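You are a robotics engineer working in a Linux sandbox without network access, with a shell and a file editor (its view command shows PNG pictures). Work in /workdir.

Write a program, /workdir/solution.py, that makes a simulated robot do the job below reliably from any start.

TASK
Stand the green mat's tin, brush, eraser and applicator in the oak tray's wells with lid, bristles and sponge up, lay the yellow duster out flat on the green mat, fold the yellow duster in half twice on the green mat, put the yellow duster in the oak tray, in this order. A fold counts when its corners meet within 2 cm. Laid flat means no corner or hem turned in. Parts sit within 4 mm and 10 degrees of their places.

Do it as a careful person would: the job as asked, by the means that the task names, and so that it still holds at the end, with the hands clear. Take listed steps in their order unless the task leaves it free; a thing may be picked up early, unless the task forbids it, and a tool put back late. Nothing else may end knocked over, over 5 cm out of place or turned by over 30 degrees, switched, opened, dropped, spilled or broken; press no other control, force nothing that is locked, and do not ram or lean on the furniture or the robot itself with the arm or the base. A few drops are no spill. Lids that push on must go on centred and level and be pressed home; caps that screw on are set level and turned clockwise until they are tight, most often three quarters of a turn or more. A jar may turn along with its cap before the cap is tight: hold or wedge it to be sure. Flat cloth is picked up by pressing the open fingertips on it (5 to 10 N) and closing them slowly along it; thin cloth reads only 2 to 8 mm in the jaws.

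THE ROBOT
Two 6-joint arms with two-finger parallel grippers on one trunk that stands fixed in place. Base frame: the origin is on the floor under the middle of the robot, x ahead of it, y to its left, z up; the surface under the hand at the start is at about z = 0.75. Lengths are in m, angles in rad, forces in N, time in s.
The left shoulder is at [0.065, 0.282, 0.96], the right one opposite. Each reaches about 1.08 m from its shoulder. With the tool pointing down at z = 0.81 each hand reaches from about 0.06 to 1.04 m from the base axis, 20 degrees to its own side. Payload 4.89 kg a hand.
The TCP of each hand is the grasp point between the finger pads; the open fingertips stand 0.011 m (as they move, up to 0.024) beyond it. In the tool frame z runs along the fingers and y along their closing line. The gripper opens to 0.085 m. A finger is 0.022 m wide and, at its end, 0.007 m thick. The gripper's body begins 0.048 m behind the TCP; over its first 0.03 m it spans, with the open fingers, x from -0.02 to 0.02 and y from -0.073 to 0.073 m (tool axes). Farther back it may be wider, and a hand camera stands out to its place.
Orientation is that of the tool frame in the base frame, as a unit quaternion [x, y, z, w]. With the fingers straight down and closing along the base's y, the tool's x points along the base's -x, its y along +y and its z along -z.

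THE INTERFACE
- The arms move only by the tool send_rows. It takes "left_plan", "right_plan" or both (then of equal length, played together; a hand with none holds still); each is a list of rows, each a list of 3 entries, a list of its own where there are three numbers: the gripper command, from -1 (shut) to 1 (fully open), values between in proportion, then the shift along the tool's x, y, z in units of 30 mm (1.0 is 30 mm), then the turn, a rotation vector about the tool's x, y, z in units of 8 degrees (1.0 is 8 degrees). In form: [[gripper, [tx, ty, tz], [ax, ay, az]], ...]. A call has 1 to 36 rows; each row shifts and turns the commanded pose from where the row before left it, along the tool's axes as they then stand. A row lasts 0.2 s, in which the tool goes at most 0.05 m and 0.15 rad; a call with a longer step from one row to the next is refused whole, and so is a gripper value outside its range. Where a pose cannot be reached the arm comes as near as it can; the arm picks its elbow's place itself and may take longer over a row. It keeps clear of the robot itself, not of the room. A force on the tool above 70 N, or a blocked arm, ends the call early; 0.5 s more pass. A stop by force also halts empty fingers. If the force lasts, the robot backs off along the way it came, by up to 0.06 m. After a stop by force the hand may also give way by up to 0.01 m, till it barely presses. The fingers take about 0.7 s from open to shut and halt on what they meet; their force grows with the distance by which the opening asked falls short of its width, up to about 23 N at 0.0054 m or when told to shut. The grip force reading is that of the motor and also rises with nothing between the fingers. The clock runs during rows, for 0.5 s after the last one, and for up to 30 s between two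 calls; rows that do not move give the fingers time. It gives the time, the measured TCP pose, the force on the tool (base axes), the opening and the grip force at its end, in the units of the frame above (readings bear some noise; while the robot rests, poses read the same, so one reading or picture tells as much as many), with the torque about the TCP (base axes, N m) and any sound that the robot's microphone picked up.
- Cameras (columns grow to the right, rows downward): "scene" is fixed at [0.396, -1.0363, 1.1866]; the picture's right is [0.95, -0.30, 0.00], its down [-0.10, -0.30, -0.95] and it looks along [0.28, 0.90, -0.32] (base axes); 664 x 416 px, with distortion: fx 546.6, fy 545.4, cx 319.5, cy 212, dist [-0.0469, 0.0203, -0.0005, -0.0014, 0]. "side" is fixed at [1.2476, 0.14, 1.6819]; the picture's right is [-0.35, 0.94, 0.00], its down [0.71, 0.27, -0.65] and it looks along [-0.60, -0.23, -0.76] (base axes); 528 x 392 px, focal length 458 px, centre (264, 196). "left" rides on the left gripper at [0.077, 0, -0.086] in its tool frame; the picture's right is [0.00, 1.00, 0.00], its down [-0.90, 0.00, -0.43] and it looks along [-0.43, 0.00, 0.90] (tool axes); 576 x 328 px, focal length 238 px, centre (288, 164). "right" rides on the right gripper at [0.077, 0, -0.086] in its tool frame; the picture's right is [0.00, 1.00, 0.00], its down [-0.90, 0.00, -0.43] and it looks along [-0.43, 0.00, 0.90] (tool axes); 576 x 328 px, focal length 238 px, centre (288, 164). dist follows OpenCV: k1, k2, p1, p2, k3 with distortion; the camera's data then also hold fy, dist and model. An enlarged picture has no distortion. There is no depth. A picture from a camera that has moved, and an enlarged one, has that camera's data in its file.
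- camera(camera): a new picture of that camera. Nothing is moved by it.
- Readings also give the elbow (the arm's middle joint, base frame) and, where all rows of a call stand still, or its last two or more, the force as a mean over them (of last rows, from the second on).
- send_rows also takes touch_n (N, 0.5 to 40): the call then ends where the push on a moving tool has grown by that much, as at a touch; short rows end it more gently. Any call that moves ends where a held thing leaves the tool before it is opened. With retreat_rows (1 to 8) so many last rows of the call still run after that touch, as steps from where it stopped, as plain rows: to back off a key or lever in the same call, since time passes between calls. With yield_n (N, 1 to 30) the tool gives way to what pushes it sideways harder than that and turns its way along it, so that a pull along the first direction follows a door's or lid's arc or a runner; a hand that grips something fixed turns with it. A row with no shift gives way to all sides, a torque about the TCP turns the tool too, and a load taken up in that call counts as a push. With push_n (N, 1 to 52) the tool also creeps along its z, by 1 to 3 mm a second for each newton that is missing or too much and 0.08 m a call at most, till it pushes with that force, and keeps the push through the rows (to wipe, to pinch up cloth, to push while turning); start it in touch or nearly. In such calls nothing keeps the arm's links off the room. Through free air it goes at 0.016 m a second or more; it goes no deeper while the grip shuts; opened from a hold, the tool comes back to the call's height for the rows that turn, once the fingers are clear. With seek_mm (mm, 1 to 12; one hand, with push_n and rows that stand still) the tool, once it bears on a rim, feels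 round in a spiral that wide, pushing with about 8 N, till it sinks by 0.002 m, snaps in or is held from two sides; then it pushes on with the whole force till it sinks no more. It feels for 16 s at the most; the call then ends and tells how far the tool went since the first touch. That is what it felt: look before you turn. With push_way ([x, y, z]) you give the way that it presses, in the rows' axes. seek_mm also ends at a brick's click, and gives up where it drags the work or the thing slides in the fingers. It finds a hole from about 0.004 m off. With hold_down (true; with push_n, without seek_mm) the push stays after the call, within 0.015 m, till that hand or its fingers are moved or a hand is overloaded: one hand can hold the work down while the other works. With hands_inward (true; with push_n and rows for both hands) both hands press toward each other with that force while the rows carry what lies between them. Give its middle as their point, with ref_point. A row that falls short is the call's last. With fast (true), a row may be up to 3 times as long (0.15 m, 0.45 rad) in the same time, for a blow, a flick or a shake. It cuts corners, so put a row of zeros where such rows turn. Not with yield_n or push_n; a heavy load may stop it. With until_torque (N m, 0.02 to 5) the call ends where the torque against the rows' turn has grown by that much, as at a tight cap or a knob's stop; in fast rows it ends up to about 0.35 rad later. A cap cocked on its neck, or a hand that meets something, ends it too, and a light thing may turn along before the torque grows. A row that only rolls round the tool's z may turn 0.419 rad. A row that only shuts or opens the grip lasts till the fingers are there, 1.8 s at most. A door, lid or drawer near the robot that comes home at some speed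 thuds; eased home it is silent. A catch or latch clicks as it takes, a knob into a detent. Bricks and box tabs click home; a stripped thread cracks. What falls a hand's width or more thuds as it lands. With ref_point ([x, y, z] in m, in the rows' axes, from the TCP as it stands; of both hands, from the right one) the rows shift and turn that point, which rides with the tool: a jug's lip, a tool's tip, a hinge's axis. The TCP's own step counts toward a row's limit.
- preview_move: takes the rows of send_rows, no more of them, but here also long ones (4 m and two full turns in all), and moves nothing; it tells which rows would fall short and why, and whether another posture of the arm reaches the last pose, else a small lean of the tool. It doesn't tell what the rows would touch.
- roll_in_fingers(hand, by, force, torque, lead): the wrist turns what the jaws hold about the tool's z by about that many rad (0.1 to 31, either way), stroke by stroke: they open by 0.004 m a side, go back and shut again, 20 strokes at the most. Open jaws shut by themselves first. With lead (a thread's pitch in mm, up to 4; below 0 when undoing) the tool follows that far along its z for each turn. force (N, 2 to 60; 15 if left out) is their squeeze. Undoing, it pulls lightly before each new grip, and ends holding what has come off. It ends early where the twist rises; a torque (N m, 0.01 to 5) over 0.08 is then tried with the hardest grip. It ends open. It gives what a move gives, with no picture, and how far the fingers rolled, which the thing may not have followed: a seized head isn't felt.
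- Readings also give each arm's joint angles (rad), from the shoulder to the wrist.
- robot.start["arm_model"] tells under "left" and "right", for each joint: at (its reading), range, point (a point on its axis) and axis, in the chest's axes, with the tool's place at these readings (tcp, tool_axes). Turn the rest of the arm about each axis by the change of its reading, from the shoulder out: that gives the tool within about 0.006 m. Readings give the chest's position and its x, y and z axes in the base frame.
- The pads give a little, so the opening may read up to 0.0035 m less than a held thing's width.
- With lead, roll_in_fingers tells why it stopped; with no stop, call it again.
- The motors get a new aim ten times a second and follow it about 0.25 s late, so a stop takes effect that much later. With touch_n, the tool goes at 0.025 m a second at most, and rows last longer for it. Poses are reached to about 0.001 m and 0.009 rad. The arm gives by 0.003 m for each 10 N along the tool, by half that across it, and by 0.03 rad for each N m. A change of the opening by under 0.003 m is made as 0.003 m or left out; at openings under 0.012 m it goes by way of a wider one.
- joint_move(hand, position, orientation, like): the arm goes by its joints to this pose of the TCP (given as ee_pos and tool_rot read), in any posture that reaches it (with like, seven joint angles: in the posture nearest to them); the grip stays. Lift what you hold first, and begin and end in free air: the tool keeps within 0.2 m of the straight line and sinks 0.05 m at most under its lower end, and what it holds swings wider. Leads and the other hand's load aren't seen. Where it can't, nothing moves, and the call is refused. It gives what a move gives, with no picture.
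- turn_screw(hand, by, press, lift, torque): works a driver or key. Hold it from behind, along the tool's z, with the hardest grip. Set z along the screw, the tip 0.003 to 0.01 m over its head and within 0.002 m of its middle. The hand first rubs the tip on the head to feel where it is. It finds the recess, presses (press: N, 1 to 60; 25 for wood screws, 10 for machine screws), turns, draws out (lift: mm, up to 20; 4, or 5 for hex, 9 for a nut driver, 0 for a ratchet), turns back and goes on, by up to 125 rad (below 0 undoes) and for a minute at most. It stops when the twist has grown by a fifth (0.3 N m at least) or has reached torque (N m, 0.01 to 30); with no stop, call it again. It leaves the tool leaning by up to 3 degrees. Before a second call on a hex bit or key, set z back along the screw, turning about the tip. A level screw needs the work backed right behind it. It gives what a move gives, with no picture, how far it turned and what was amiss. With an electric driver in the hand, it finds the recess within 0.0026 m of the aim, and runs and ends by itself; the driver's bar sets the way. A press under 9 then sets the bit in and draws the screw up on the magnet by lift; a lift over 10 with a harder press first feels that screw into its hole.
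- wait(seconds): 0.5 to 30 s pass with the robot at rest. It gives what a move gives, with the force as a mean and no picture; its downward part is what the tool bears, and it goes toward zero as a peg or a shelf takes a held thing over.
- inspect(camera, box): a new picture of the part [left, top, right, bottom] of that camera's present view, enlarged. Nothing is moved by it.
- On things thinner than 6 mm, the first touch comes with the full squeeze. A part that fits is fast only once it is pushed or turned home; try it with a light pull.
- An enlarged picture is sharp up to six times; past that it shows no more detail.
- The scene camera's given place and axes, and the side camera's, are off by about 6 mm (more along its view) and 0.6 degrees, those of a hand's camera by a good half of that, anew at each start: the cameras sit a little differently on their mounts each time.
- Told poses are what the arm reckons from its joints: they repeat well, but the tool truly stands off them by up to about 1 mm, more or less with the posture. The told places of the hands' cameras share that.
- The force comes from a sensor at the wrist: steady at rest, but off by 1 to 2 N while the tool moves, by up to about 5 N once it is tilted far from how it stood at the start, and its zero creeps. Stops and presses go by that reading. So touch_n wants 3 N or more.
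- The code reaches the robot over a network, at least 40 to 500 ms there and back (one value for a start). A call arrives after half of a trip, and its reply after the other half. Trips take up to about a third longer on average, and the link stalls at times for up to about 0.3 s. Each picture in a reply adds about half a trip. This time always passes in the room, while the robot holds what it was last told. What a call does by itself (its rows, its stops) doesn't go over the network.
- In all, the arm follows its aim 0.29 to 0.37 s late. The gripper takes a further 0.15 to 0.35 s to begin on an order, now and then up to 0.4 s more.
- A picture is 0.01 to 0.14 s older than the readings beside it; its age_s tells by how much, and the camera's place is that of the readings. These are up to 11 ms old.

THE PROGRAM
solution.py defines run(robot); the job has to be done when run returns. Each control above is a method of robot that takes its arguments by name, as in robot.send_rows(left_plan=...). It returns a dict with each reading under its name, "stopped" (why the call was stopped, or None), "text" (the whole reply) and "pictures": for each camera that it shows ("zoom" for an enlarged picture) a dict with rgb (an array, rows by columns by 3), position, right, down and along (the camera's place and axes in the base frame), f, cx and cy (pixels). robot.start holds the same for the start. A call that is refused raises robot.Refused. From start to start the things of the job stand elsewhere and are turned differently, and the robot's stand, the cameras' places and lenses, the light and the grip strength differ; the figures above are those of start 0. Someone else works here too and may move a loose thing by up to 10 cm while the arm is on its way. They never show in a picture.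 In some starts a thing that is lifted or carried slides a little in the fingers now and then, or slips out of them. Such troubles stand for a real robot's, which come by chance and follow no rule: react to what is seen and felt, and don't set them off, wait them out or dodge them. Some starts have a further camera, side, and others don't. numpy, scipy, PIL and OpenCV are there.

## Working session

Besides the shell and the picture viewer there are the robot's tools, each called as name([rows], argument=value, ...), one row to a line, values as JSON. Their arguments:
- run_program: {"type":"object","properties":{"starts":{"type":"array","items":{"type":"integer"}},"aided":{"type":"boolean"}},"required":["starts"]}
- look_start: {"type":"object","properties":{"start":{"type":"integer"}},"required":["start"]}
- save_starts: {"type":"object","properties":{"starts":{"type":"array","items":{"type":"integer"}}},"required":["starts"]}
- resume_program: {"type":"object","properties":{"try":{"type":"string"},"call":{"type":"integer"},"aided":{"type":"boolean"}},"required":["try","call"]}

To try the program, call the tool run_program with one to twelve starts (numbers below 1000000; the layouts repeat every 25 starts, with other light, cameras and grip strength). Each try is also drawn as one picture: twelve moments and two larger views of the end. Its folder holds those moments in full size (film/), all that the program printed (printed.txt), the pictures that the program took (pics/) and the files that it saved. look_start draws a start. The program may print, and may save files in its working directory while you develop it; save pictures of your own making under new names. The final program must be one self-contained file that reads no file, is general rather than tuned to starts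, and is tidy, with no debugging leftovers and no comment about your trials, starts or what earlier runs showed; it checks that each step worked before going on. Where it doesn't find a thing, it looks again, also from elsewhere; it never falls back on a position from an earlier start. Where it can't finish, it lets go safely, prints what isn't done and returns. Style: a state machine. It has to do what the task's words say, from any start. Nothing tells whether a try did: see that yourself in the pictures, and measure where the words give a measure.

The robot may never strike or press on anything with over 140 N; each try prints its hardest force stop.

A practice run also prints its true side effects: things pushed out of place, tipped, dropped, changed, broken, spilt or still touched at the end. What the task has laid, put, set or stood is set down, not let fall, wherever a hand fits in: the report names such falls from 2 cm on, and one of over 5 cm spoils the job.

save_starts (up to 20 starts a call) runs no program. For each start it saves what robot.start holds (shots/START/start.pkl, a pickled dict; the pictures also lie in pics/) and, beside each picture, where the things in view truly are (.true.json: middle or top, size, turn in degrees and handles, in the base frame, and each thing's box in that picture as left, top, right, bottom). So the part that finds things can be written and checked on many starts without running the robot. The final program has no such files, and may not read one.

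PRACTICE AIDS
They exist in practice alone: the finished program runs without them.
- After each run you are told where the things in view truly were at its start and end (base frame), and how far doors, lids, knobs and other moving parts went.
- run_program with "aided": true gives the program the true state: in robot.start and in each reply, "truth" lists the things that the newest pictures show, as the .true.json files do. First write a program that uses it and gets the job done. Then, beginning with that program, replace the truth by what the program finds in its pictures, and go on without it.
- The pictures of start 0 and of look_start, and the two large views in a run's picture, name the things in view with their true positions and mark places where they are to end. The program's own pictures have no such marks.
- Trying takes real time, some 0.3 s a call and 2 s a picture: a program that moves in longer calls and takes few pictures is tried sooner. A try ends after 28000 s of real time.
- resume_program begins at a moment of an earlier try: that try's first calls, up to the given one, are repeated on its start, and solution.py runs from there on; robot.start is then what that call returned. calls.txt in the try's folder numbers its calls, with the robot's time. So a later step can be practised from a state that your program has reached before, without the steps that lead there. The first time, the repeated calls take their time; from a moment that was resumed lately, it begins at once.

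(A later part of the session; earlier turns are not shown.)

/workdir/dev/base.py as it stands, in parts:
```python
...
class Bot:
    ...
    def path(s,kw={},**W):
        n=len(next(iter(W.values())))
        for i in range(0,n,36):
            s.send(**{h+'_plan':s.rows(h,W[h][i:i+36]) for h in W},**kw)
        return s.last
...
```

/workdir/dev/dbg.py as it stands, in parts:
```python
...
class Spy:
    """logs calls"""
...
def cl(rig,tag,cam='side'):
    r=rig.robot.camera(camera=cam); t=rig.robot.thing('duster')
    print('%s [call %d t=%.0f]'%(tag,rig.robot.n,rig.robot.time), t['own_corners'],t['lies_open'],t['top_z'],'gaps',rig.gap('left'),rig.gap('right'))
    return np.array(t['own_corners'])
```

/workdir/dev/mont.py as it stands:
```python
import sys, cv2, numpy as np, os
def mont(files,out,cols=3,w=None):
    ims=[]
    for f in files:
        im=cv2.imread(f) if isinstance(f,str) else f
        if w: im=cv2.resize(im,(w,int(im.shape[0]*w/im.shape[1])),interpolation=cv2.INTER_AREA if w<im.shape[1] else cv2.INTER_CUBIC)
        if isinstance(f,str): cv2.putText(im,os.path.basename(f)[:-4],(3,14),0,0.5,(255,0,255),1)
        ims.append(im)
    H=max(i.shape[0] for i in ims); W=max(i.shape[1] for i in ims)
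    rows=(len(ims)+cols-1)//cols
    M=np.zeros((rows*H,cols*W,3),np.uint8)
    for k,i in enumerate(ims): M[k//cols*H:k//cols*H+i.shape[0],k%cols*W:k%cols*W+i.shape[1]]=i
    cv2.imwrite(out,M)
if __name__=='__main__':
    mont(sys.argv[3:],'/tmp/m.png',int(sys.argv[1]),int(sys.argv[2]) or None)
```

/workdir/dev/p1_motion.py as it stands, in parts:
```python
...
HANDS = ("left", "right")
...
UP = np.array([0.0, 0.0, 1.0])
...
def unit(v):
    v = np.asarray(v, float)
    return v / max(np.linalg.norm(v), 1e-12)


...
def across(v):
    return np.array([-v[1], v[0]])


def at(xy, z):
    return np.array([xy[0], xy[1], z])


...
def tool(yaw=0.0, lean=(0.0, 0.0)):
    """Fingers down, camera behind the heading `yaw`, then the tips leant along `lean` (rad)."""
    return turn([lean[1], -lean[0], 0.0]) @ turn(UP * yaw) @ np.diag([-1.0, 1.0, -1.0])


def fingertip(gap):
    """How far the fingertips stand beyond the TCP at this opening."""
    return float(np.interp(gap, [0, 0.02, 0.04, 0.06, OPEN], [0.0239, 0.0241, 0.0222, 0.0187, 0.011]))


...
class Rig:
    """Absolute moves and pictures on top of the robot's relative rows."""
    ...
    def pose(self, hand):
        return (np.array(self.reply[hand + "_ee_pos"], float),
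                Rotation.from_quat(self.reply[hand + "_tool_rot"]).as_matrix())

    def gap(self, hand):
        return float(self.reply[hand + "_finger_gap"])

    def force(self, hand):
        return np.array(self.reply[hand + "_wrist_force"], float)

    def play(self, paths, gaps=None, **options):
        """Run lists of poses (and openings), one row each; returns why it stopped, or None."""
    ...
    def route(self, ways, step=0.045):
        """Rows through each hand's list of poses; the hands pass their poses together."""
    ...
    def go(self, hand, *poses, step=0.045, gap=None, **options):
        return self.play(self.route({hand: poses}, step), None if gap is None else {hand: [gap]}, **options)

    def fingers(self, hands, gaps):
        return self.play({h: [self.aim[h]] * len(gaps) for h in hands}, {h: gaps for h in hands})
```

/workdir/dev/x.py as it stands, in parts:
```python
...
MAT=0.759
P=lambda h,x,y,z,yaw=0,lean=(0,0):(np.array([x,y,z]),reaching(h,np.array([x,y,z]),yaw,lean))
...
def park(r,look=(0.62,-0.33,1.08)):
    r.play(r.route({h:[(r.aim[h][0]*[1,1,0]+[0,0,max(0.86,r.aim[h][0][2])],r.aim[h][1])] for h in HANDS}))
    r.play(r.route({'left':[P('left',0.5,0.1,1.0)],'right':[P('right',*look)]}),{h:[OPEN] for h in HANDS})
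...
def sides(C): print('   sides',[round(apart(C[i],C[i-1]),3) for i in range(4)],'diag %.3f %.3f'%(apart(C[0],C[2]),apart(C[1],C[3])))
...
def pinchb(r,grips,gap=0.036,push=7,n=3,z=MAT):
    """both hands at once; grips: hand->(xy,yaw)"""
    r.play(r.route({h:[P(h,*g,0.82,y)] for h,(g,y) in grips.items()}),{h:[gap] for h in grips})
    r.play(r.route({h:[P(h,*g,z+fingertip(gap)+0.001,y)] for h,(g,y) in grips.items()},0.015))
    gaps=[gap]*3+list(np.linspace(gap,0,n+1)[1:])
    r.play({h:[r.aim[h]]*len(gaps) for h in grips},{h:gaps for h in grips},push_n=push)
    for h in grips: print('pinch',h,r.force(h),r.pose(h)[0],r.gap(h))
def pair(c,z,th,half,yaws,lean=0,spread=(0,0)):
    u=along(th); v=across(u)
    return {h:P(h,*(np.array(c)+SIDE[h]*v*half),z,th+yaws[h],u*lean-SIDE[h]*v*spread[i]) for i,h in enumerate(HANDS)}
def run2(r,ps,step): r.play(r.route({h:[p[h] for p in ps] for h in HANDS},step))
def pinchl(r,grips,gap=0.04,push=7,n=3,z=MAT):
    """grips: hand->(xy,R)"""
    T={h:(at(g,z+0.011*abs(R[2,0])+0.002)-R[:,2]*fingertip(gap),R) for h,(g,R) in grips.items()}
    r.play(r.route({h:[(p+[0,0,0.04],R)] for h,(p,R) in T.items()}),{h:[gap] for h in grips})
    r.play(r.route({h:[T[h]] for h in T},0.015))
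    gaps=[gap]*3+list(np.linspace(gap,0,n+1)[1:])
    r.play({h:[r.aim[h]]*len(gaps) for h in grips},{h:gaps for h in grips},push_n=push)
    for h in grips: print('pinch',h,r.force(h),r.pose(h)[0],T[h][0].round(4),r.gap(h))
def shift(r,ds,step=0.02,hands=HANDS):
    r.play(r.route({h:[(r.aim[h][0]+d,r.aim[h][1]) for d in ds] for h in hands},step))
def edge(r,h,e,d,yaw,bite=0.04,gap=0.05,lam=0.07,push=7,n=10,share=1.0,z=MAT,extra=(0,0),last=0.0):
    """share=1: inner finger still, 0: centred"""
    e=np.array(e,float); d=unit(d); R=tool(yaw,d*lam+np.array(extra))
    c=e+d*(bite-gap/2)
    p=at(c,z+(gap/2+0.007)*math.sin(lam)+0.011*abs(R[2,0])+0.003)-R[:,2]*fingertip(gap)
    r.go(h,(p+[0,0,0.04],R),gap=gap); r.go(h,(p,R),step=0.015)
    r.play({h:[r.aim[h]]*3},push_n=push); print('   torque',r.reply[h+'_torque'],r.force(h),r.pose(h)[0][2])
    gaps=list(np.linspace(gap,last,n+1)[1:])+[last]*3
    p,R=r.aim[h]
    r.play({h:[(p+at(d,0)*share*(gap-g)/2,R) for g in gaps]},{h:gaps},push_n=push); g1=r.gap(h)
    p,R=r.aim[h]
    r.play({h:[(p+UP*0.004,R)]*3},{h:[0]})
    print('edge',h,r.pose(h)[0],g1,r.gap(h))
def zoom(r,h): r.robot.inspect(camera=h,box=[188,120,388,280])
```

resume_program(try="019_start0", call=135, aided=true)

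```text
start 0: the program ran to its end; ended at 281 s after 49 calls; force stops 0; side effects: none; picture: runs/022_start0/film.png
truly, at the start (base frame, m): red dubbin tin middle [0.521, 0.118, 0.773], turned 77.0 degrees; goat-hair buffing brush middle [0.54, 0.037, 0.779], turned -4.0 degrees; sponge-tipped applicator middle [0.542, -0.092, 0.794], turned -90.0 degrees; suede eraser middle [0.527, -0.018, 0.781], turned 10.0 degrees; yellow duster middle [0.605, 0.263, 0.768], its own corners [[0.503, 0.282, 0.759], [0.525, 0.203, 0.759], [0.692, 0.275, 0.751], [0.612, 0.379, 0.751]], 28% lying open; green mat top [0.7, -0.31, 0.759], turned 180.0 degrees; oak tray top [0.808, 0.025, 0.765], turned 180.0 degrees; green mat middle [0.7, -0.19, 0.754], turned -90.0 degrees; steel applicator holder middle [0.542, -0.092, 0.766], turned -90.0 degrees; canvas white lid middle [0.8, 0.31, 0.764], turned -105.0 degrees; canvas white tin middle [0.8, 0.31, 0.758], turned -105.0 degrees; oak valet tray middle [0.762, 0.025, 0.774], turned -90.0 degrees; black polish lid middle [0.81, 0.21, 0.764], turned -80.0 degrees; black polish dauber middle [0.812, 0.43, 0.764], turned 10.0 degrees; black polish tin middle [0.81, 0.21, 0.758], turned -80.0 degrees; white-bristled dauber middle [0.813, 0.49, 0.764], turned 5.0 degrees
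truly, at the end (base frame, m): red dubbin tin middle [0.534, 0.117, 0.773], turned 79.0 degrees; goat-hair buffing brush middle [0.557, 0.037, 0.779], turned -2.0 degrees; sponge-tipped applicator middle [0.563, -0.092, 0.794], turned -88.0 degrees; suede eraser middle [0.546, -0.019, 0.781], turned 12.0 degrees; yellow duster middle [0.657, -0.259, 0.763], its own corners [[0.782, -0.322, 0.77], [0.516, -0.324, 0.76], [0.509, -0.324, 0.759], [0.789, -0.314, 0.759]], 46% lying open; green mat top [0.73, -0.304, 0.759], turned -178.0 degrees; oak tray top [0.825, 0.035, 0.765], turned -178.0 degrees; steel applicator holder middle [0.564, -0.092, 0.766], turned -88.0 degrees; green mat middle [0.726, -0.185, 0.754], turned -88.0 degrees; oak valet tray middle [0.779, 0.033, 0.774], turned -88.0 degrees; canvas white lid middle [0.8, 0.31, 0.764], turned -105.0 degrees; black polish lid middle [0.81, 0.21, 0.764], turned -80.0 degrees; canvas white tin middle [0.8, 0.31, 0.758], turned -105.0 degrees; black polish tin middle [0.81, 0.21, 0.758], turned -80.0 degrees; black polish dauber middle [0.812, 0.43, 0.764], turned 10.0 degrees; white-bristled dauber middle [0.813, 0.49, 0.764], turned 5.0 degrees
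   torque [0.08, -0.22, 0.01] [ 1.  -1.4  7.8] 0.7811
edge right [ 0.7461 -0.3182  0.7851] 0.0028 0.0028
up [call 9 t=226] [[0.735, -0.327, 0.806], [0.492, -0.334, 0.76], [0.498, -0.33, 0.772], [0.736, -0.321, 0.807]] 0.45 0.821 gaps 0.0848 0.0028
   torque [0.08, 0.29, 0.01] [-2.8 -0.2  4. ] 0.7794
edge right [ 0.5301 -0.3182  0.7865] 0.0024 0.0024
up [call 21 t=241] [[0.772, -0.328, 0.774], [0.513, -0.333, 0.76], [0.541, -0.333, 0.797], [0.773, -0.331, 0.759]] 0.47 0.812 gaps 0.0848 0.0024
   torque [0.0, -0.07, 0.02] [1.3 0.  5.2] 0.7832
edge right [ 0.7479 -0.2034  0.7859] 0.0032 0.0032
up [call 33 t=260] [[0.778, -0.318, 0.771], [0.512, -0.334, 0.76], [0.511, -0.333, 0.76], [0.779, -0.315, 0.76]] 0.45 0.813 gaps 0.0848 0.0032
   torque [0.07, -0.2, 0.0] [ 0.7 -1.9  7.5] 0.7789
edge right [ 0.5308 -0.2021  0.7901] 0.002 0.0016
up [call 45 t=276] [[0.782, -0.322, 0.77], [0.516, -0.322, 0.76], [0.508, -0.319, 0.759], [0.789, -0.314, 0.759]] 0.44 0.807 gaps 0.0848 0.0016
```

```bash
cd /workdir; python3 dev/mont.py 4 420 $(ls runs/022_start0/pics/*zoom.png | tail -8)
```

```text
(no output)
```

View /tmp/m.png

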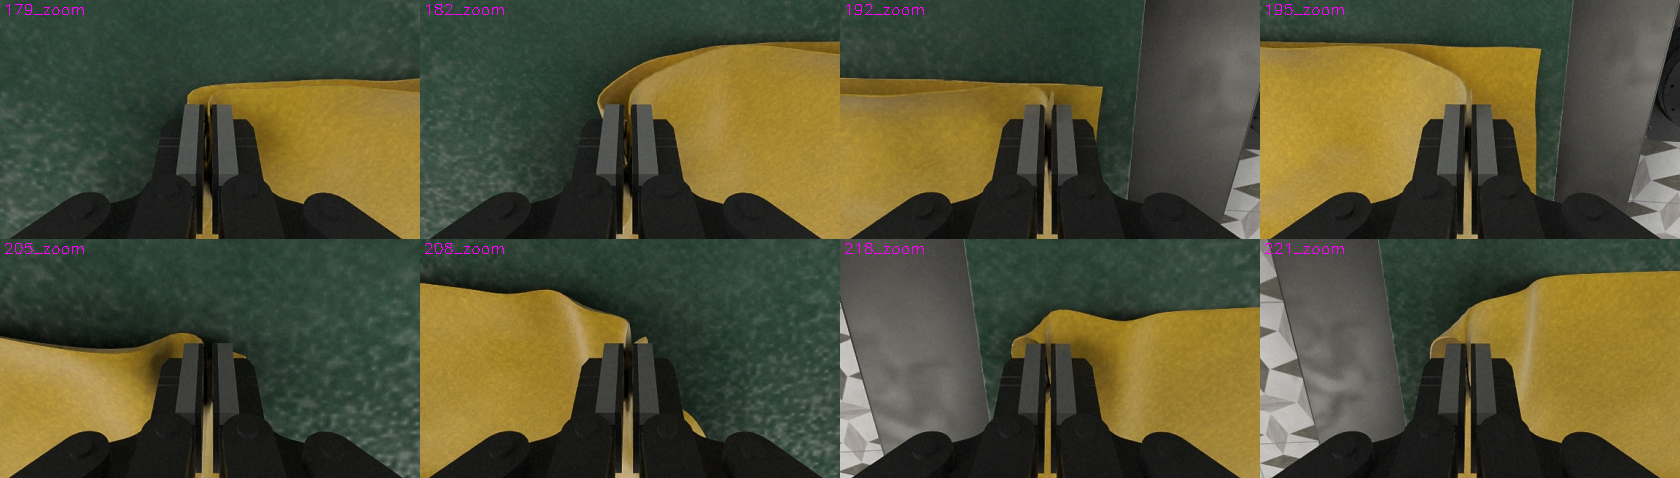

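```bash
cd /workdir
python3 - <<'EOF'
s=open('/workdir/dev/x.py').read()
s=s.replace("r.play({h:[(p+at(d,0)*share*(gap-g)/2,R) for g in gaps]},{h:gaps},push_n=push); g1=r.gap(h)","r.play({h:[(p+at(d,0)*share*(gap-g)/2+UP*(fingertip(g)-fingertip(gap)-(gap-g)/2*math.sin(lam)),R) for g in gaps]},{h:gaps},push_n=push); g1=r.gap(h); print('   ',r.force(h))")
open('/workdir/dev/x.py','w').write(s)
EOF
cat > solution.py <<'EOF'
import sys
sys.path.insert(0,'/workdir/dev')
from x import *
def run(robot):
    robot=Spy(robot); r=Rig(robot)
    Y=math.pi/2
    r.play(r.route({'left':[P('left',0.64,-0.1,0.9,-Y)],'right':[P('right',0.64,-0.38,0.9,0)]}))
    pinchl(r,{'left':((0.640,-0.197),tool(-Y,(0,-0.25)))},gap=0.044); zoom(r,'left')
    edge(r,'right',(0.640,-0.333),(0,1),0,lam=0.06,push=3.5); zoom(r,'right'); cl(r,'pinched','right')
    p,R=r.aim['right']; L,RL=r.aim['left']
    r.play(r.route({'left':[(L+UP*0.05,RL)],'right':[(p+[0,-0.012,0.05],tool(0,(0,0.4)))]},0.01)); cl(r,'up','right'); robot.inspect(camera='scene',box=[220,200,440,380])
    shift(r,[[0,0,0.12]]); C=cl(r,'hang','right'); sides(C); robot.inspect(camera='scene',box=[220,150,440,380]); robot.inspect(camera='side',box=[100,120,260,280])
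EOF
```

```text
(no output)
```

resume_program(try="019_start0", call=135, aided=true)

```text
start 0: the program ran to its end; ended at 237 s after 19 calls; force stops 0; side effects: polishing cloth is still touched; picture: runs/023_start0/film.png
truly, at the start (base frame, m): red dubbin tin middle [0.521, 0.118, 0.773], turned 77.0 degrees; goat-hair buffing brush middle [0.54, 0.037, 0.779], turned -4.0 degrees; sponge-tipped applicator middle [0.542, -0.092, 0.794], turned -90.0 degrees; suede eraser middle [0.527, -0.018, 0.781], turned 10.0 degrees; yellow duster middle [0.605, 0.263, 0.768], its own corners [[0.503, 0.282, 0.759], [0.525, 0.203, 0.759], [0.692, 0.275, 0.751], [0.612, 0.379, 0.751]], 28% lying open; green mat top [0.7, -0.31, 0.759], turned 180.0 degrees; oak tray top [0.808, 0.025, 0.765], turned 180.0 degrees; green mat middle [0.7, -0.19, 0.754], turned -90.0 degrees; steel applicator holder middle [0.542, -0.092, 0.766], turned -90.0 degrees; canvas white lid middle [0.8, 0.31, 0.764], turned -105.0 degrees; canvas white tin middle [0.8, 0.31, 0.758], turned -105.0 degrees; oak valet tray middle [0.762, 0.025, 0.774], turned -90.0 degrees; black polish lid middle [0.81, 0.21, 0.764], turned -80.0 degrees; black polish dauber middle [0.812, 0.43, 0.764], turned 10.0 degrees; black polish tin middle [0.81, 0.21, 0.758], turned -80.0 degrees; white-bristled dauber middle [0.813, 0.49, 0.764], turned 5.0 degrees
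truly, at the end (base frame, m): red dubbin tin middle [0.521, 0.118, 0.773], turned 77.0 degrees; goat-hair buffing brush middle [0.54, 0.037, 0.779], turned -4.0 degrees; sponge-tipped applicator middle [0.542, -0.092, 0.794], turned -90.0 degrees; suede eraser middle [0.527, -0.018, 0.781], turned 10.0 degrees; yellow duster middle [0.636, -0.271, 0.879], its own corners [[0.65, -0.351, 0.832], [0.632, -0.338, 0.826], [0.598, -0.351, 0.846], [0.66, -0.35, 0.837]], 12% lying open; green mat top [0.7, -0.31, 0.759], turned 180.0 degrees; oak tray top [0.808, 0.025, 0.765], turned 180.0 degrees; green mat middle [0.7, -0.19, 0.754], turned -90.0 degrees; steel applicator holder middle [0.542, -0.092, 0.766], turned -90.0 degrees; oak valet tray middle [0.762, 0.025, 0.774], turned -90.0 degrees; black-bristled shoe brush middle [0.781, -0.631, 0.768], turned -108.0 degrees; beige rag middle [0.642, -0.669, 0.767], its own corners [[0.653, -0.675, 0.753], [0.725, -0.716, 0.753], [0.574, -0.772, 0.757], [0.57, -0.629, 0.753]], 38% lying open
pinch left [-1.3  1.1  7.5] [ 0.6392 -0.1936  0.7855] [ 0.64   -0.1917  0.7846] 0.0024
   torque [0.07, -0.06, 0.02] [ 0.  -0.2  0.8] 0.7816
    [-0.5 -3.9  4.7]
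edge right [ 0.6385 -0.2942  0.7869] 0.0048 0.0024
pinched [call 12 t=232] [[0.78, -0.324, 0.764], [0.498, -0.326, 0.76], [0.499, -0.306, 0.776], [0.776, -0.319, 0.763]] 0.43 0.791 gaps 0.0024 0.0024
up [call 14 t=234] [[0.765, -0.326, 0.765], [0.516, -0.328, 0.76], [0.509, -0.318, 0.781], [0.761, -0.325, 0.765]] 0.4 0.84 gaps 0.0024 0.0024
hang [call 17 t=236] [[0.65, -0.352, 0.832], [0.637, -0.347, 0.83], [0.609, -0.353, 0.846], [0.66, -0.35, 0.837]] 0.12 0.959 gaps 0.0024 0.0024
   sides [0.011, 0.014, 0.033, 0.052] diag 0.043 0.024
```

```bash
cd /workdir; tail -1 runs/023_start0/calls.txt; python3 dev/mont.py 4 420 $(ls runs/023_start0/pics/*.png | tail -8)
```

```text
154 236.7 s inspect
```

View /tmp/m.png

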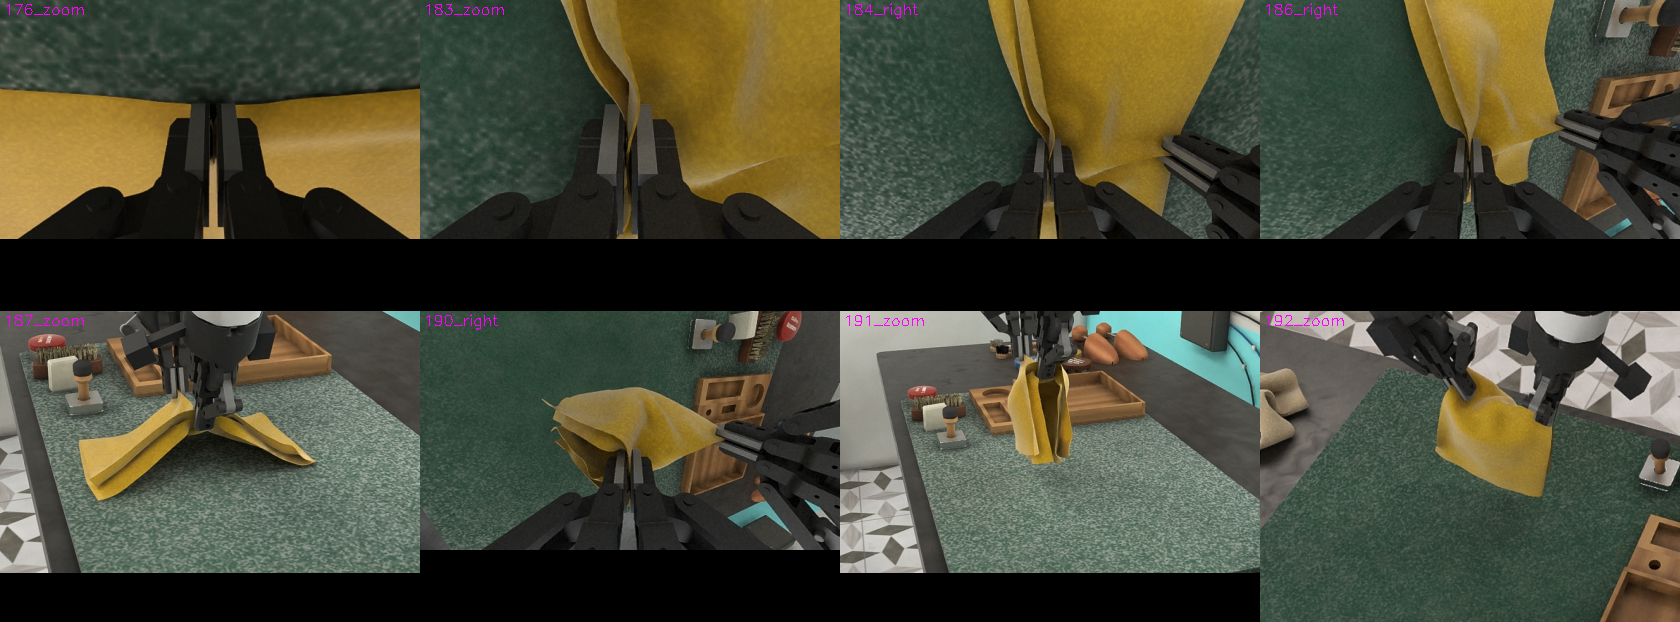

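```bash
cd /workdir
cat > solution.py <<'EOF'
import sys
sys.path.insert(0,'/workdir/dev')
from x import *
def run(robot):
    robot=Spy(robot); r=Rig(robot); r.asked={h:0 for h in HANDS}
    p,R=r.aim['right']
    r.go('right',(p+[0,-0.008,0],tool(0,(0,0.75))),step=0.01); C=cl(r,'st','right'); print(r.force('right')); robot.inspect(camera='side',box=[100,120,260,280])
    shift(r,[[0,-0.008,0]],0.01,['right']); C=cl(r,'st','right'); print(r.force('right'),r.pose('right')[0],r.pose('left')[0]); robot.inspect(camera='side',box=[100,120,260,280])
    shift(r,[[0.12,0,-0.02],[0.07,0,-0.05],[-0.05,0,-0.145],[-0.07,0,-0.165]],0.015); C=cl(r,'laid','right'); robot.inspect(camera='scene',box=[220,200,440,380])
    r.fingers(HANDS,[0.025]); shift(r,[[-0.01,0,0.06]],0.015)
    park(r,(0.6,-0.26,0.95)); C=cl(r,'fold2','right'); sides(C); robot.inspect(camera='scene',box=[260,240,420,360]);robot.inspect(camera='side',box=[120,180,260,290])
EOF
```

```text
(no output)
```

resume_program(try="023_start0", call=154, aided=true)

```text
start 0: the program ran to its end; ended at 253 s after 16 calls; force stops 0; side effects: none; picture: runs/024_start0/film.png
truly, at the start (base frame, m): red dubbin tin middle [0.521, 0.118, 0.773], turned 77.0 degrees; goat-hair buffing brush middle [0.54, 0.037, 0.779], turned -4.0 degrees; sponge-tipped applicator middle [0.542, -0.092, 0.794], turned -90.0 degrees; suede eraser middle [0.527, -0.018, 0.781], turned 10.0 degrees; yellow duster middle [0.605, 0.263, 0.768], its own corners [[0.503, 0.282, 0.759], [0.525, 0.203, 0.759], [0.692, 0.275, 0.751], [0.612, 0.379, 0.751]], 28% lying open; green mat top [0.7, -0.31, 0.759], turned 180.0 degrees; oak tray top [0.808, 0.025, 0.765], turned 180.0 degrees; green mat middle [0.7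, -0.19, 0.754], turned -90.0 degrees; steel applicator holder middle [0.542, -0.092, 0.766], turned -90.0 degrees; canvas white lid middle [0.8, 0.31, 0.764], turned -105.0 degrees; canvas white tin middle [0.8, 0.31, 0.758], turned -105.0 degrees; oak valet tray middle [0.762, 0.025, 0.774], turned -90.0 degrees; black polish lid middle [0.81, 0.21, 0.764], turned -80.0 degrees; black polish dauber middle [0.812, 0.43, 0.764], turned 10.0 degrees; black polish tin middle [0.81, 0.21, 0.758], turned -80.0 degrees; white-bristled dauber middle [0.813, 0.49, 0.764], turned 5.0 degrees
truly, at the end (base frame, m): red dubbin tin middle [0.521, 0.118, 0.773], turned 77.0 degrees; goat-hair buffing brush middle [0.54, 0.037, 0.779], turned -4.0 degrees; sponge-tipped applicator middle [0.542, -0.092, 0.794], turned -90.0 degrees; suede eraser middle [0.527, -0.018, 0.781], turned 10.0 degrees; yellow duster middle [0.616, -0.271, 0.763], its own corners [[0.695, -0.337, 0.764], [0.648, -0.36, 0.768], [0.637, -0.362, 0.76], [0.691, -0.337, 0.763]], 28% lying open; green mat top [0.7, -0.31, 0.759], turned 180.0 degrees; oak tray top [0.808, 0.025, 0.765], turned 180.0 degrees; green mat middle [0.7, -0.19, 0.754], turned -90.0 degrees; steel applicator holder middle [0.542, -0.092, 0.766], turned -90.0 degrees; oak valet tray middle [0.762, 0.025, 0.774], turned -90.0 degrees; black polish lid middle [0.81, 0.21, 0.764], turned -80.0 degrees; black polish tin middle [0.81, 0.21, 0.758], turned -80.0 degrees; canvas white lid middle [0.8, 0.31, 0.764], turned -105.0 degrees; beige rag middle [0.642, -0.669, 0.767], its own corners [[0.653, -0.675, 0.753], [0.725, -0.716, 0.753], [0.574, -0.772, 0.757], [0.57, -0.629, 0.753]], 38% lying open; black-bristled shoe brush middle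 [0.781, -0.631, 0.768], turned -108.0 degrees
st [call 2 t=238] [[0.645, -0.353, 0.83], [0.631, -0.343, 0.827], [0.602, -0.351, 0.839], [0.656, -0.351, 0.833]] 0.11 0.958 gaps 0.0024 0.0024
[ 1.1 -1.2 -2.1]
st [call 5 t=239] [[0.653, -0.356, 0.828], [0.631, -0.348, 0.826], [0.602, -0.355, 0.837], [0.66, -0.355, 0.833]] 0.11 0.958 gaps 0.0024 0.0024
[ 1.1 -0.7 -1.7] [ 0.6391 -0.3223  0.956 ] [ 0.6386 -0.1938  0.9517]
laid [call 8 t=245] [[0.695, -0.337, 0.764], [0.647, -0.361, 0.766], [0.637, -0.362, 0.76], [0.697, -0.334, 0.764]] 0.27 0.795 gaps 0.0028 0.0024
fold2 [call 14 t=253] [[0.695, -0.337, 0.764], [0.648, -0.36, 0.768], [0.637, -0.362, 0.76], [0.691, -0.337, 0.763]] 0.28 0.784 gaps 0.0852 0.0852
   sides [0.004, 0.052, 0.014, 0.06] diag 0.063 0.049
```

```bash
cd /workdir; tail -1 runs/024_start0/calls.txt; python3 dev/mont.py 4 420 $(ls runs/024_start0/pics/*.png | tail -8)
```

```text
170 253.3 s inspect
```

View /tmp/m.png

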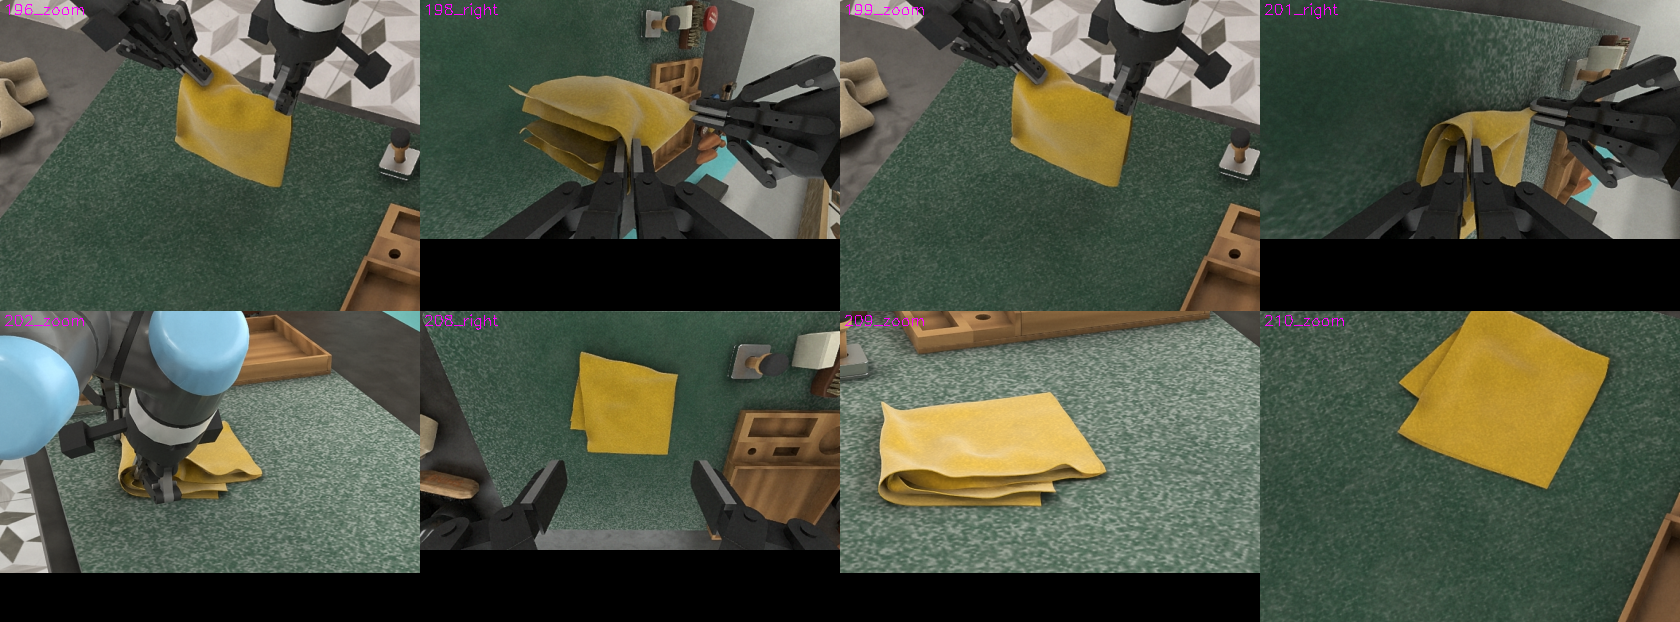

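```bash
cd /workdir
grep -n "" runs/023_start0/calls.txt | tail -20
cat > solution.py <<'EOF'
import sys
sys.path.insert(0,'/workdir/dev')
from x import *
def run(robot):
    robot=Spy(robot); r=Rig(robot); r.asked={h:0 for h in HANDS}
    Y=math.pi/2
    p,R=r.aim['right']; L,RL=r.aim['left']; print(p,L)
    r.play(r.route({'left':[(L+UP*0.07,RL),(L+UP*0.035,RL)],'right':[(p+[0,-0.025,0.07],tool(0,(0,0.5))),(p+[0,-0.03,0.035],tool(0,(0,0.6)))]},0.01)); cl(r,'up','right')
    r.fingers(['right'],[0.025]); shift(r,[[0,-0.04,0.03],[0,-0.04,0.07]],0.015,['right']); cl(r,'let','right'); robot.inspect(camera='scene',box=[220,200,440,380])
    R=tool(Y,(0,0.25))
    r.go('right',(np.array([0.64,-0.33,0.88]),R),gap=0.07); C=cl(r,'over','right')
    x=C[:,0].mean()
    r.go('right',(np.array([x,-0.322,0.79]),R),step=0.015); cl(r,'down','right')
    r.fingers(['right'],[0.04,0.02,0]); cl(r,'shut','right')
    p=r.aim['right'][0]; L=r.aim['left'][0]
    r.play(r.route({'left':[(L*[1,1,0]+[0,0,0.95],RL)],'right':[(p*[1,1,0]+[0,0,0.935],R)]},0.015)); C=cl(r,'hang','right'); sides(C); robot.inspect(camera='scene',box=[220,150,440,380]); robot.inspect(camera='side',box=[100,120,260,280])
EOF
```

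```text
135:135 211.7 s inspect
136:136 215.1 s send_rows
137:137 217.0 s send_rows
138:138 218.3 s send_rows
139:139 222.5 s send_rows
140:140 222.5 s inspect
141:141 223.9 s send_rows
142:142 225.2 s send_rows
143:143 226.5 s send_rows
144:144 229.8 s send_rows
145:145 231.8 s send_rows
146:146 231.9 s inspect
147:147 232.0 s camera
148:148 234.1 s send_rows
149:149 234.2 s camera
150:150 234.3 s inspect
151:151 236.3 s send_rows
152:152 236.4 s camera
153:153 236.5 s inspect
154:154 236.7 s inspect
```

resume_program(try="023_start0", call=147, aided=true)

```text
start 0: the program ran to its end; ended at 260 s after 16 calls; force stops 0; side effects: polishing cloth is still touched; picture: runs/025_start0/film.png
truly, at the start (base frame, m): red dubbin tin middle [0.521, 0.118, 0.773], turned 77.0 degrees; goat-hair buffing brush middle [0.54, 0.037, 0.779], turned -4.0 degrees; sponge-tipped applicator middle [0.542, -0.092, 0.794], turned -90.0 degrees; suede eraser middle [0.527, -0.018, 0.781], turned 10.0 degrees; yellow duster middle [0.605, 0.263, 0.768], its own corners [[0.503, 0.282, 0.759], [0.525, 0.203, 0.759], [0.692, 0.275, 0.751], [0.612, 0.379, 0.751]], 28% lying open; green mat top [0.7, -0.31, 0.759], turned 180.0 degrees; oak tray top [0.808, 0.025, 0.765], turned 180.0 degrees; green mat middle [0.7, -0.19, 0.754], turned -90.0 degrees; steel applicator holder middle [0.542, -0.092, 0.766], turned -90.0 degrees; canvas white lid middle [0.8, 0.31, 0.764], turned -105.0 degrees; canvas white tin middle [0.8, 0.31, 0.758], turned -105.0 degrees; oak valet tray middle [0.762, 0.025, 0.774], turned -90.0 degrees; black polish lid middle [0.81, 0.21, 0.764], turned -80.0 degrees; black polish dauber middle [0.812, 0.43, 0.764], turned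 10.0 degrees; black polish tin middle [0.81, 0.21, 0.758], turned -80.0 degrees; white-bristled dauber middle [0.813, 0.49, 0.764], turned 5.0 degrees
truly, at the end (base frame, m): red dubbin tin middle [0.521, 0.118, 0.773], turned 77.0 degrees; goat-hair buffing brush middle [0.54, 0.037, 0.779], turned -4.0 degrees; sponge-tipped applicator middle [0.542, -0.092, 0.794], turned -90.0 degrees; suede eraser middle [0.527, -0.018, 0.781], turned 10.0 degrees; yellow duster middle [0.638, -0.265, 0.86], its own corners [[0.642, -0.315, 0.773], [0.64, -0.337, 0.806], [0.632, -0.351, 0.824], [0.661, -0.309, 0.777]], 8% lying open; green mat top [0.7, -0.31, 0.759], turned 180.0 degrees; oak tray top [0.808, 0.025, 0.765], turned 180.0 degrees; green mat middle [0.7, -0.19, 0.754], turned -90.0 degrees; steel applicator holder middle [0.542, -0.092, 0.766], turned -90.0 degrees; oak valet tray middle [0.762, 0.025, 0.774], turned -90.0 degrees; black-bristled shoe brush middle [0.781, -0.631, 0.768], turned -108.0 degrees; beige rag middle [0.642, -0.669, 0.767], its own corners [[0.653, -0.675, 0.753], [0.725, -0.716, 0.753], [0.574, -0.772, 0.757], [0.57, -0.629, 0.753]], 38% lying open
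[ 0.6385 -0.2941  0.7866] [ 0.6393 -0.1935  0.7855]
up [call 2 t=235] [[0.749, -0.336, 0.766], [0.529, -0.34, 0.76], [0.533, -0.341, 0.765], [0.745, -0.335, 0.765]] 0.38 0.823 gaps 0.0024 0.0024
let [call 5 t=239] [[0.749, -0.336, 0.767], [0.529, -0.34, 0.76], [0.533, -0.34, 0.766], [0.744, -0.335, 0.765]] 0.39 0.806 gaps 0.0024 0.0252
over [call 8 t=242] [[0.749, -0.336, 0.767], [0.529, -0.34, 0.76], [0.533, -0.34, 0.766], [0.744, -0.335, 0.765]] 0.39 0.806 gaps 0.0024 0.0704
down [call 10 t=245] [[0.749, -0.336, 0.767], [0.529, -0.34, 0.76], [0.533, -0.34, 0.766], [0.744, -0.335, 0.766]] 0.38 0.806 gaps 0.0024 0.0704
shut [call 12 t=256] [[0.74, -0.34, 0.767], [0.537, -0.342, 0.76], [0.555, -0.351, 0.765], [0.728, -0.34, 0.761]] 0.36 0.806 gaps 0.0024 0.0036
hang [call 14 t=259] [[0.643, -0.314, 0.773], [0.64, -0.338, 0.806], [0.631, -0.352, 0.824], [0.664, -0.309, 0.777]] 0.08 0.935 gaps 0.0024 0.0036
   sides [0.022, 0.041, 0.025, 0.072] diag 0.065 0.048
```

```bash
cd /workdir; tail -1 runs/025_start0/calls.txt; python3 dev/mont.py 3 500 $(ls runs/025_start0/pics/*.png | tail -9)
```

```text
163 259.6 s inspect
```

View /tmp/m.png

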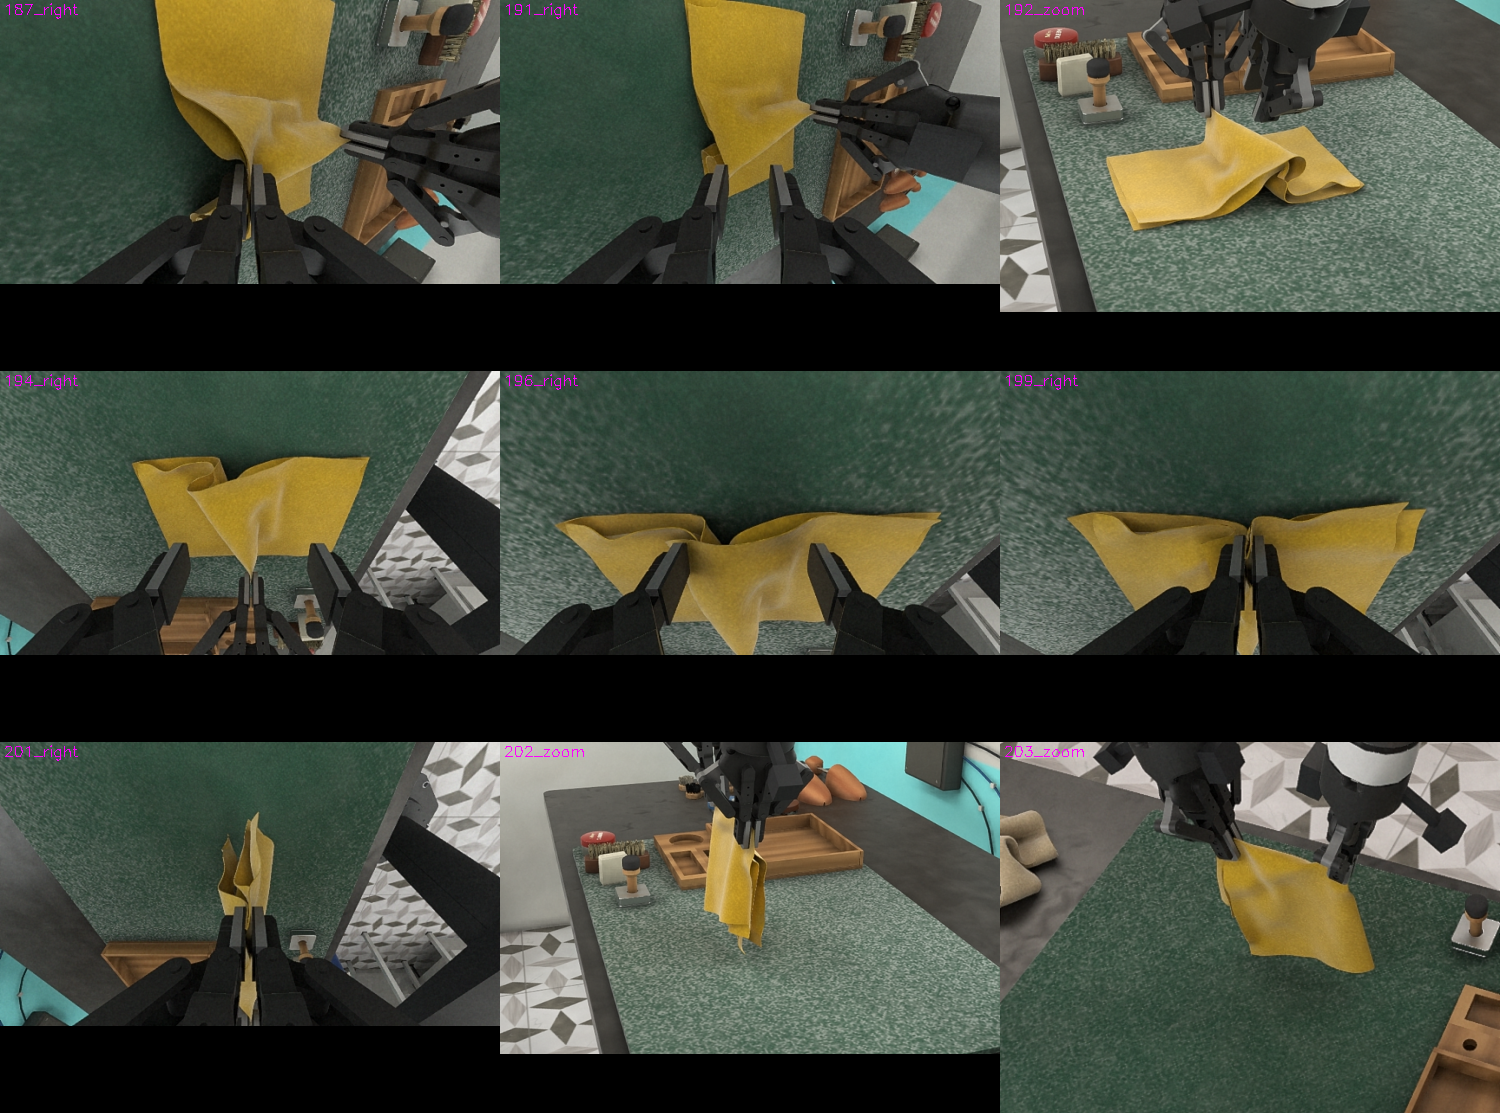

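```bash
cd /workdir
cat > solution.py <<'EOF'
import sys
sys.path.insert(0,'/workdir/dev')
from x import *
def run(robot):
    robot=Spy(robot); r=Rig(robot)
    C=cl(r,'flat','right')[:,:2]
    e=unit(C[3]-C[2]); d=across(e); d*=np.sign(d@(C[1]-C[2]))
    Y=-math.pi/2; ys={h:Y for h in HANDS}
    pinchb(r,{'left':(C[2]+e*0.013+d*0.015,Y),'right':(C[3]-e*0.013+d*0.015,Y)})
    def way(cs,half,step): run2(r,[pair((x,-0.29),z,0,half,ys,l) for x,z,l in cs],step)
    way([(0.74,0.9,0),(0.80,1.09,0)],0.132,0.035)
    way([(0.845,1.06,0.2),(0.79,1.03,0.3),(0.57,0.82,0.6),(0.525,0.793,0.7)],0.135,0.015); C=cl(r,'laid','left'); sides(C)
    r.fingers(HANDS,[0.02]); 
    way([(0.48,0.805,0.7),(0.47,0.86,0.5)],0.135,0.012)
    park(r,(0.58,-0.30,1.08)); C=cl(r,'flat','right'); sides(C); robot.inspect(camera='scene',box=[220,240,500,400]); C=C[:,:2]
    L=(C[1]+C[2])/2-[0,0.012]; R=(C[0]+C[3])/2+[0,0.012]
    pinchb(r,{'left':(L,Y),'right':(R,Y)},gap=0.04)
    way([(0.66,0.95,0),(0.73,0.925,0.1),(0.68,0.90,0.2),(0.56,0.81,0.5),(0.525,0.793,0.7)],0.134,0.015)
    r.fingers(HANDS,[0.02]); 
    way([(0.48,0.805,0.7),(0.47,0.86,0.5)],0.135,0.012)
    park(r,(0.55,-0.30,1.0)); C=cl(r,'fold1','right'); sides(C); robot.inspect(camera='scene',box=[220,240,420,400])
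EOF
```

```text
(no output)
```

resume_program(try="012_start0", call=98, aided=true)

```text
start 0: the program ran to its end; ended at 209 s after 23 calls; force stops 0; side effects: none; picture: runs/026_start0/film.png
truly, at the start (base frame, m): red dubbin tin middle [0.521, 0.118, 0.773], turned 77.0 degrees; goat-hair buffing brush middle [0.54, 0.037, 0.779], turned -4.0 degrees; sponge-tipped applicator middle [0.542, -0.092, 0.794], turned -90.0 degrees; suede eraser middle [0.527, -0.018, 0.781], turned 10.0 degrees; yellow duster middle [0.605, 0.263, 0.768], its own corners [[0.503, 0.282, 0.759], [0.525, 0.203, 0.759], [0.692, 0.275, 0.751], [0.612, 0.379, 0.751]], 28% lying open; green mat top [0.7, -0.31, 0.759], turned 180.0 degrees; oak tray top [0.808, 0.025, 0.765], turned 180.0 degrees; green mat middle [0.7, -0.19, 0.754], turned -90.0 degrees; steel applicator holder middle [0.542, -0.092, 0.766], turned -90.0 degrees; canvas white lid middle [0.8, 0.31, 0.764], turned -105.0 degrees; canvas white tin middle [0.8, 0.31, 0.758], turned -105.0 degrees; oak valet tray middle [0.762, 0.025, 0.774], turned -90.0 degrees; black polish lid middle [0.81, 0.21, 0.764], turned -80.0 degrees; black polish dauber middle [0.812, 0.43, 0.764], turned 10.0 degrees; black polish tin middle [0.81, 0.21, 0.758], turned -80.0 degrees; white-bristled dauber middle [0.813, 0.49, 0.764], turned 5.0 degrees
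truly, at the end (base frame, m): red dubbin tin middle [0.521, 0.118, 0.773], turned 77.0 degrees; goat-hair buffing brush middle [0.54, 0.037, 0.779], turned -4.0 degrees; sponge-tipped applicator middle [0.542, -0.092, 0.794], turned -90.0 degrees; suede eraser middle [0.527, -0.018, 0.781], turned 10.0 degrees; yellow duster middle [0.609, -0.296, 0.76], its own corners [[0.672, -0.444, 0.764], [0.676, -0.153, 0.77], [0.68, -0.149, 0.76], [0.671, -0.443, 0.763]], 50% lying open; green mat top [0.7, -0.31, 0.759], turned 180.0 degrees; oak tray top [0.808, 0.025, 0.765], turned 180.0 degrees; steel applicator holder middle [0.542, -0.092, 0.766], turned -90.0 degrees; green mat middle [0.7, -0.19, 0.754], turned -90.0 degrees; oak valet tray middle [0.762, 0.025, 0.774], turned -90.0 degrees; black polish lid middle [0.81, 0.21, 0.764], turned -80.0 degrees; black polish tin middle [0.81, 0.21, 0.758], turned -80.0 degrees; canvas white lid middle [0.8, 0.31, 0.764], turned -105.0 degrees; canvas white tin middle [0.8, 0.31, 0.758], turned -105.0 degrees; beige rag middle [0.642, -0.669, 0.767], its own corners [[0.653, -0.675, 0.753], [0.725, -0.716, 0.753], [0.574, -0.772, 0.757], [0.57, -0.629, 0.753]], 38% lying open
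flat [call 1 t=148] [[0.518, -0.446, 0.769], [0.537, -0.163, 0.76], [0.779, -0.146, 0.76], [0.778, -0.439, 0.762]] 0.86 0.781 gaps 0.0848 0.0852
pinch left [-0.4 -2.3  6.9] [ 0.7619 -0.1606  0.7843] 0.0024
pinch right [-1.5 -0.6  6.6] [ 0.7618 -0.4249  0.7843] 0.0032
laid [call 7 t=172] [[0.809, -0.44, 0.76], [0.808, -0.155, 0.77], [0.54, -0.142, 0.77], [0.528, -0.429, 0.787]] 0.93 0.787 gaps 0.0024 0.002
   sides [0.283, 0.285, 0.268, 0.288] diag 0.402 0.392
flat [call 12 t=180] [[0.809, -0.44, 0.76], [0.807, -0.155, 0.77], [0.528, -0.147, 0.774], [0.515, -0.434, 0.76]] 0.96 0.774 gaps 0.0848 0.0852
   sides [0.294, 0.285, 0.279, 0.288] diag 0.406 0.404
pinch left [0.2 0.2 6.7] [ 0.6683 -0.1636  0.7844] 0.004
pinch right [-0.9 -0.3  7.3] [ 0.663  -0.4254  0.7842] 0.002
fold1 [call 22 t=209] [[0.672, -0.444, 0.764], [0.676, -0.153, 0.77], [0.68, -0.149, 0.76], [0.671, -0.443, 0.763]] 0.5 0.77 gaps 0.0852 0.0852
   sides [0.002, 0.291, 0.011, 0.294] diag 0.295 0.290
```

```bash
cd /workdir; tail -1 runs/026_start0/calls.txt; python3 dev/mont.py 3 500 $(ls runs/026_start0/pics/*.png | tail -5)
```

```text
121 209.2 s inspect
```

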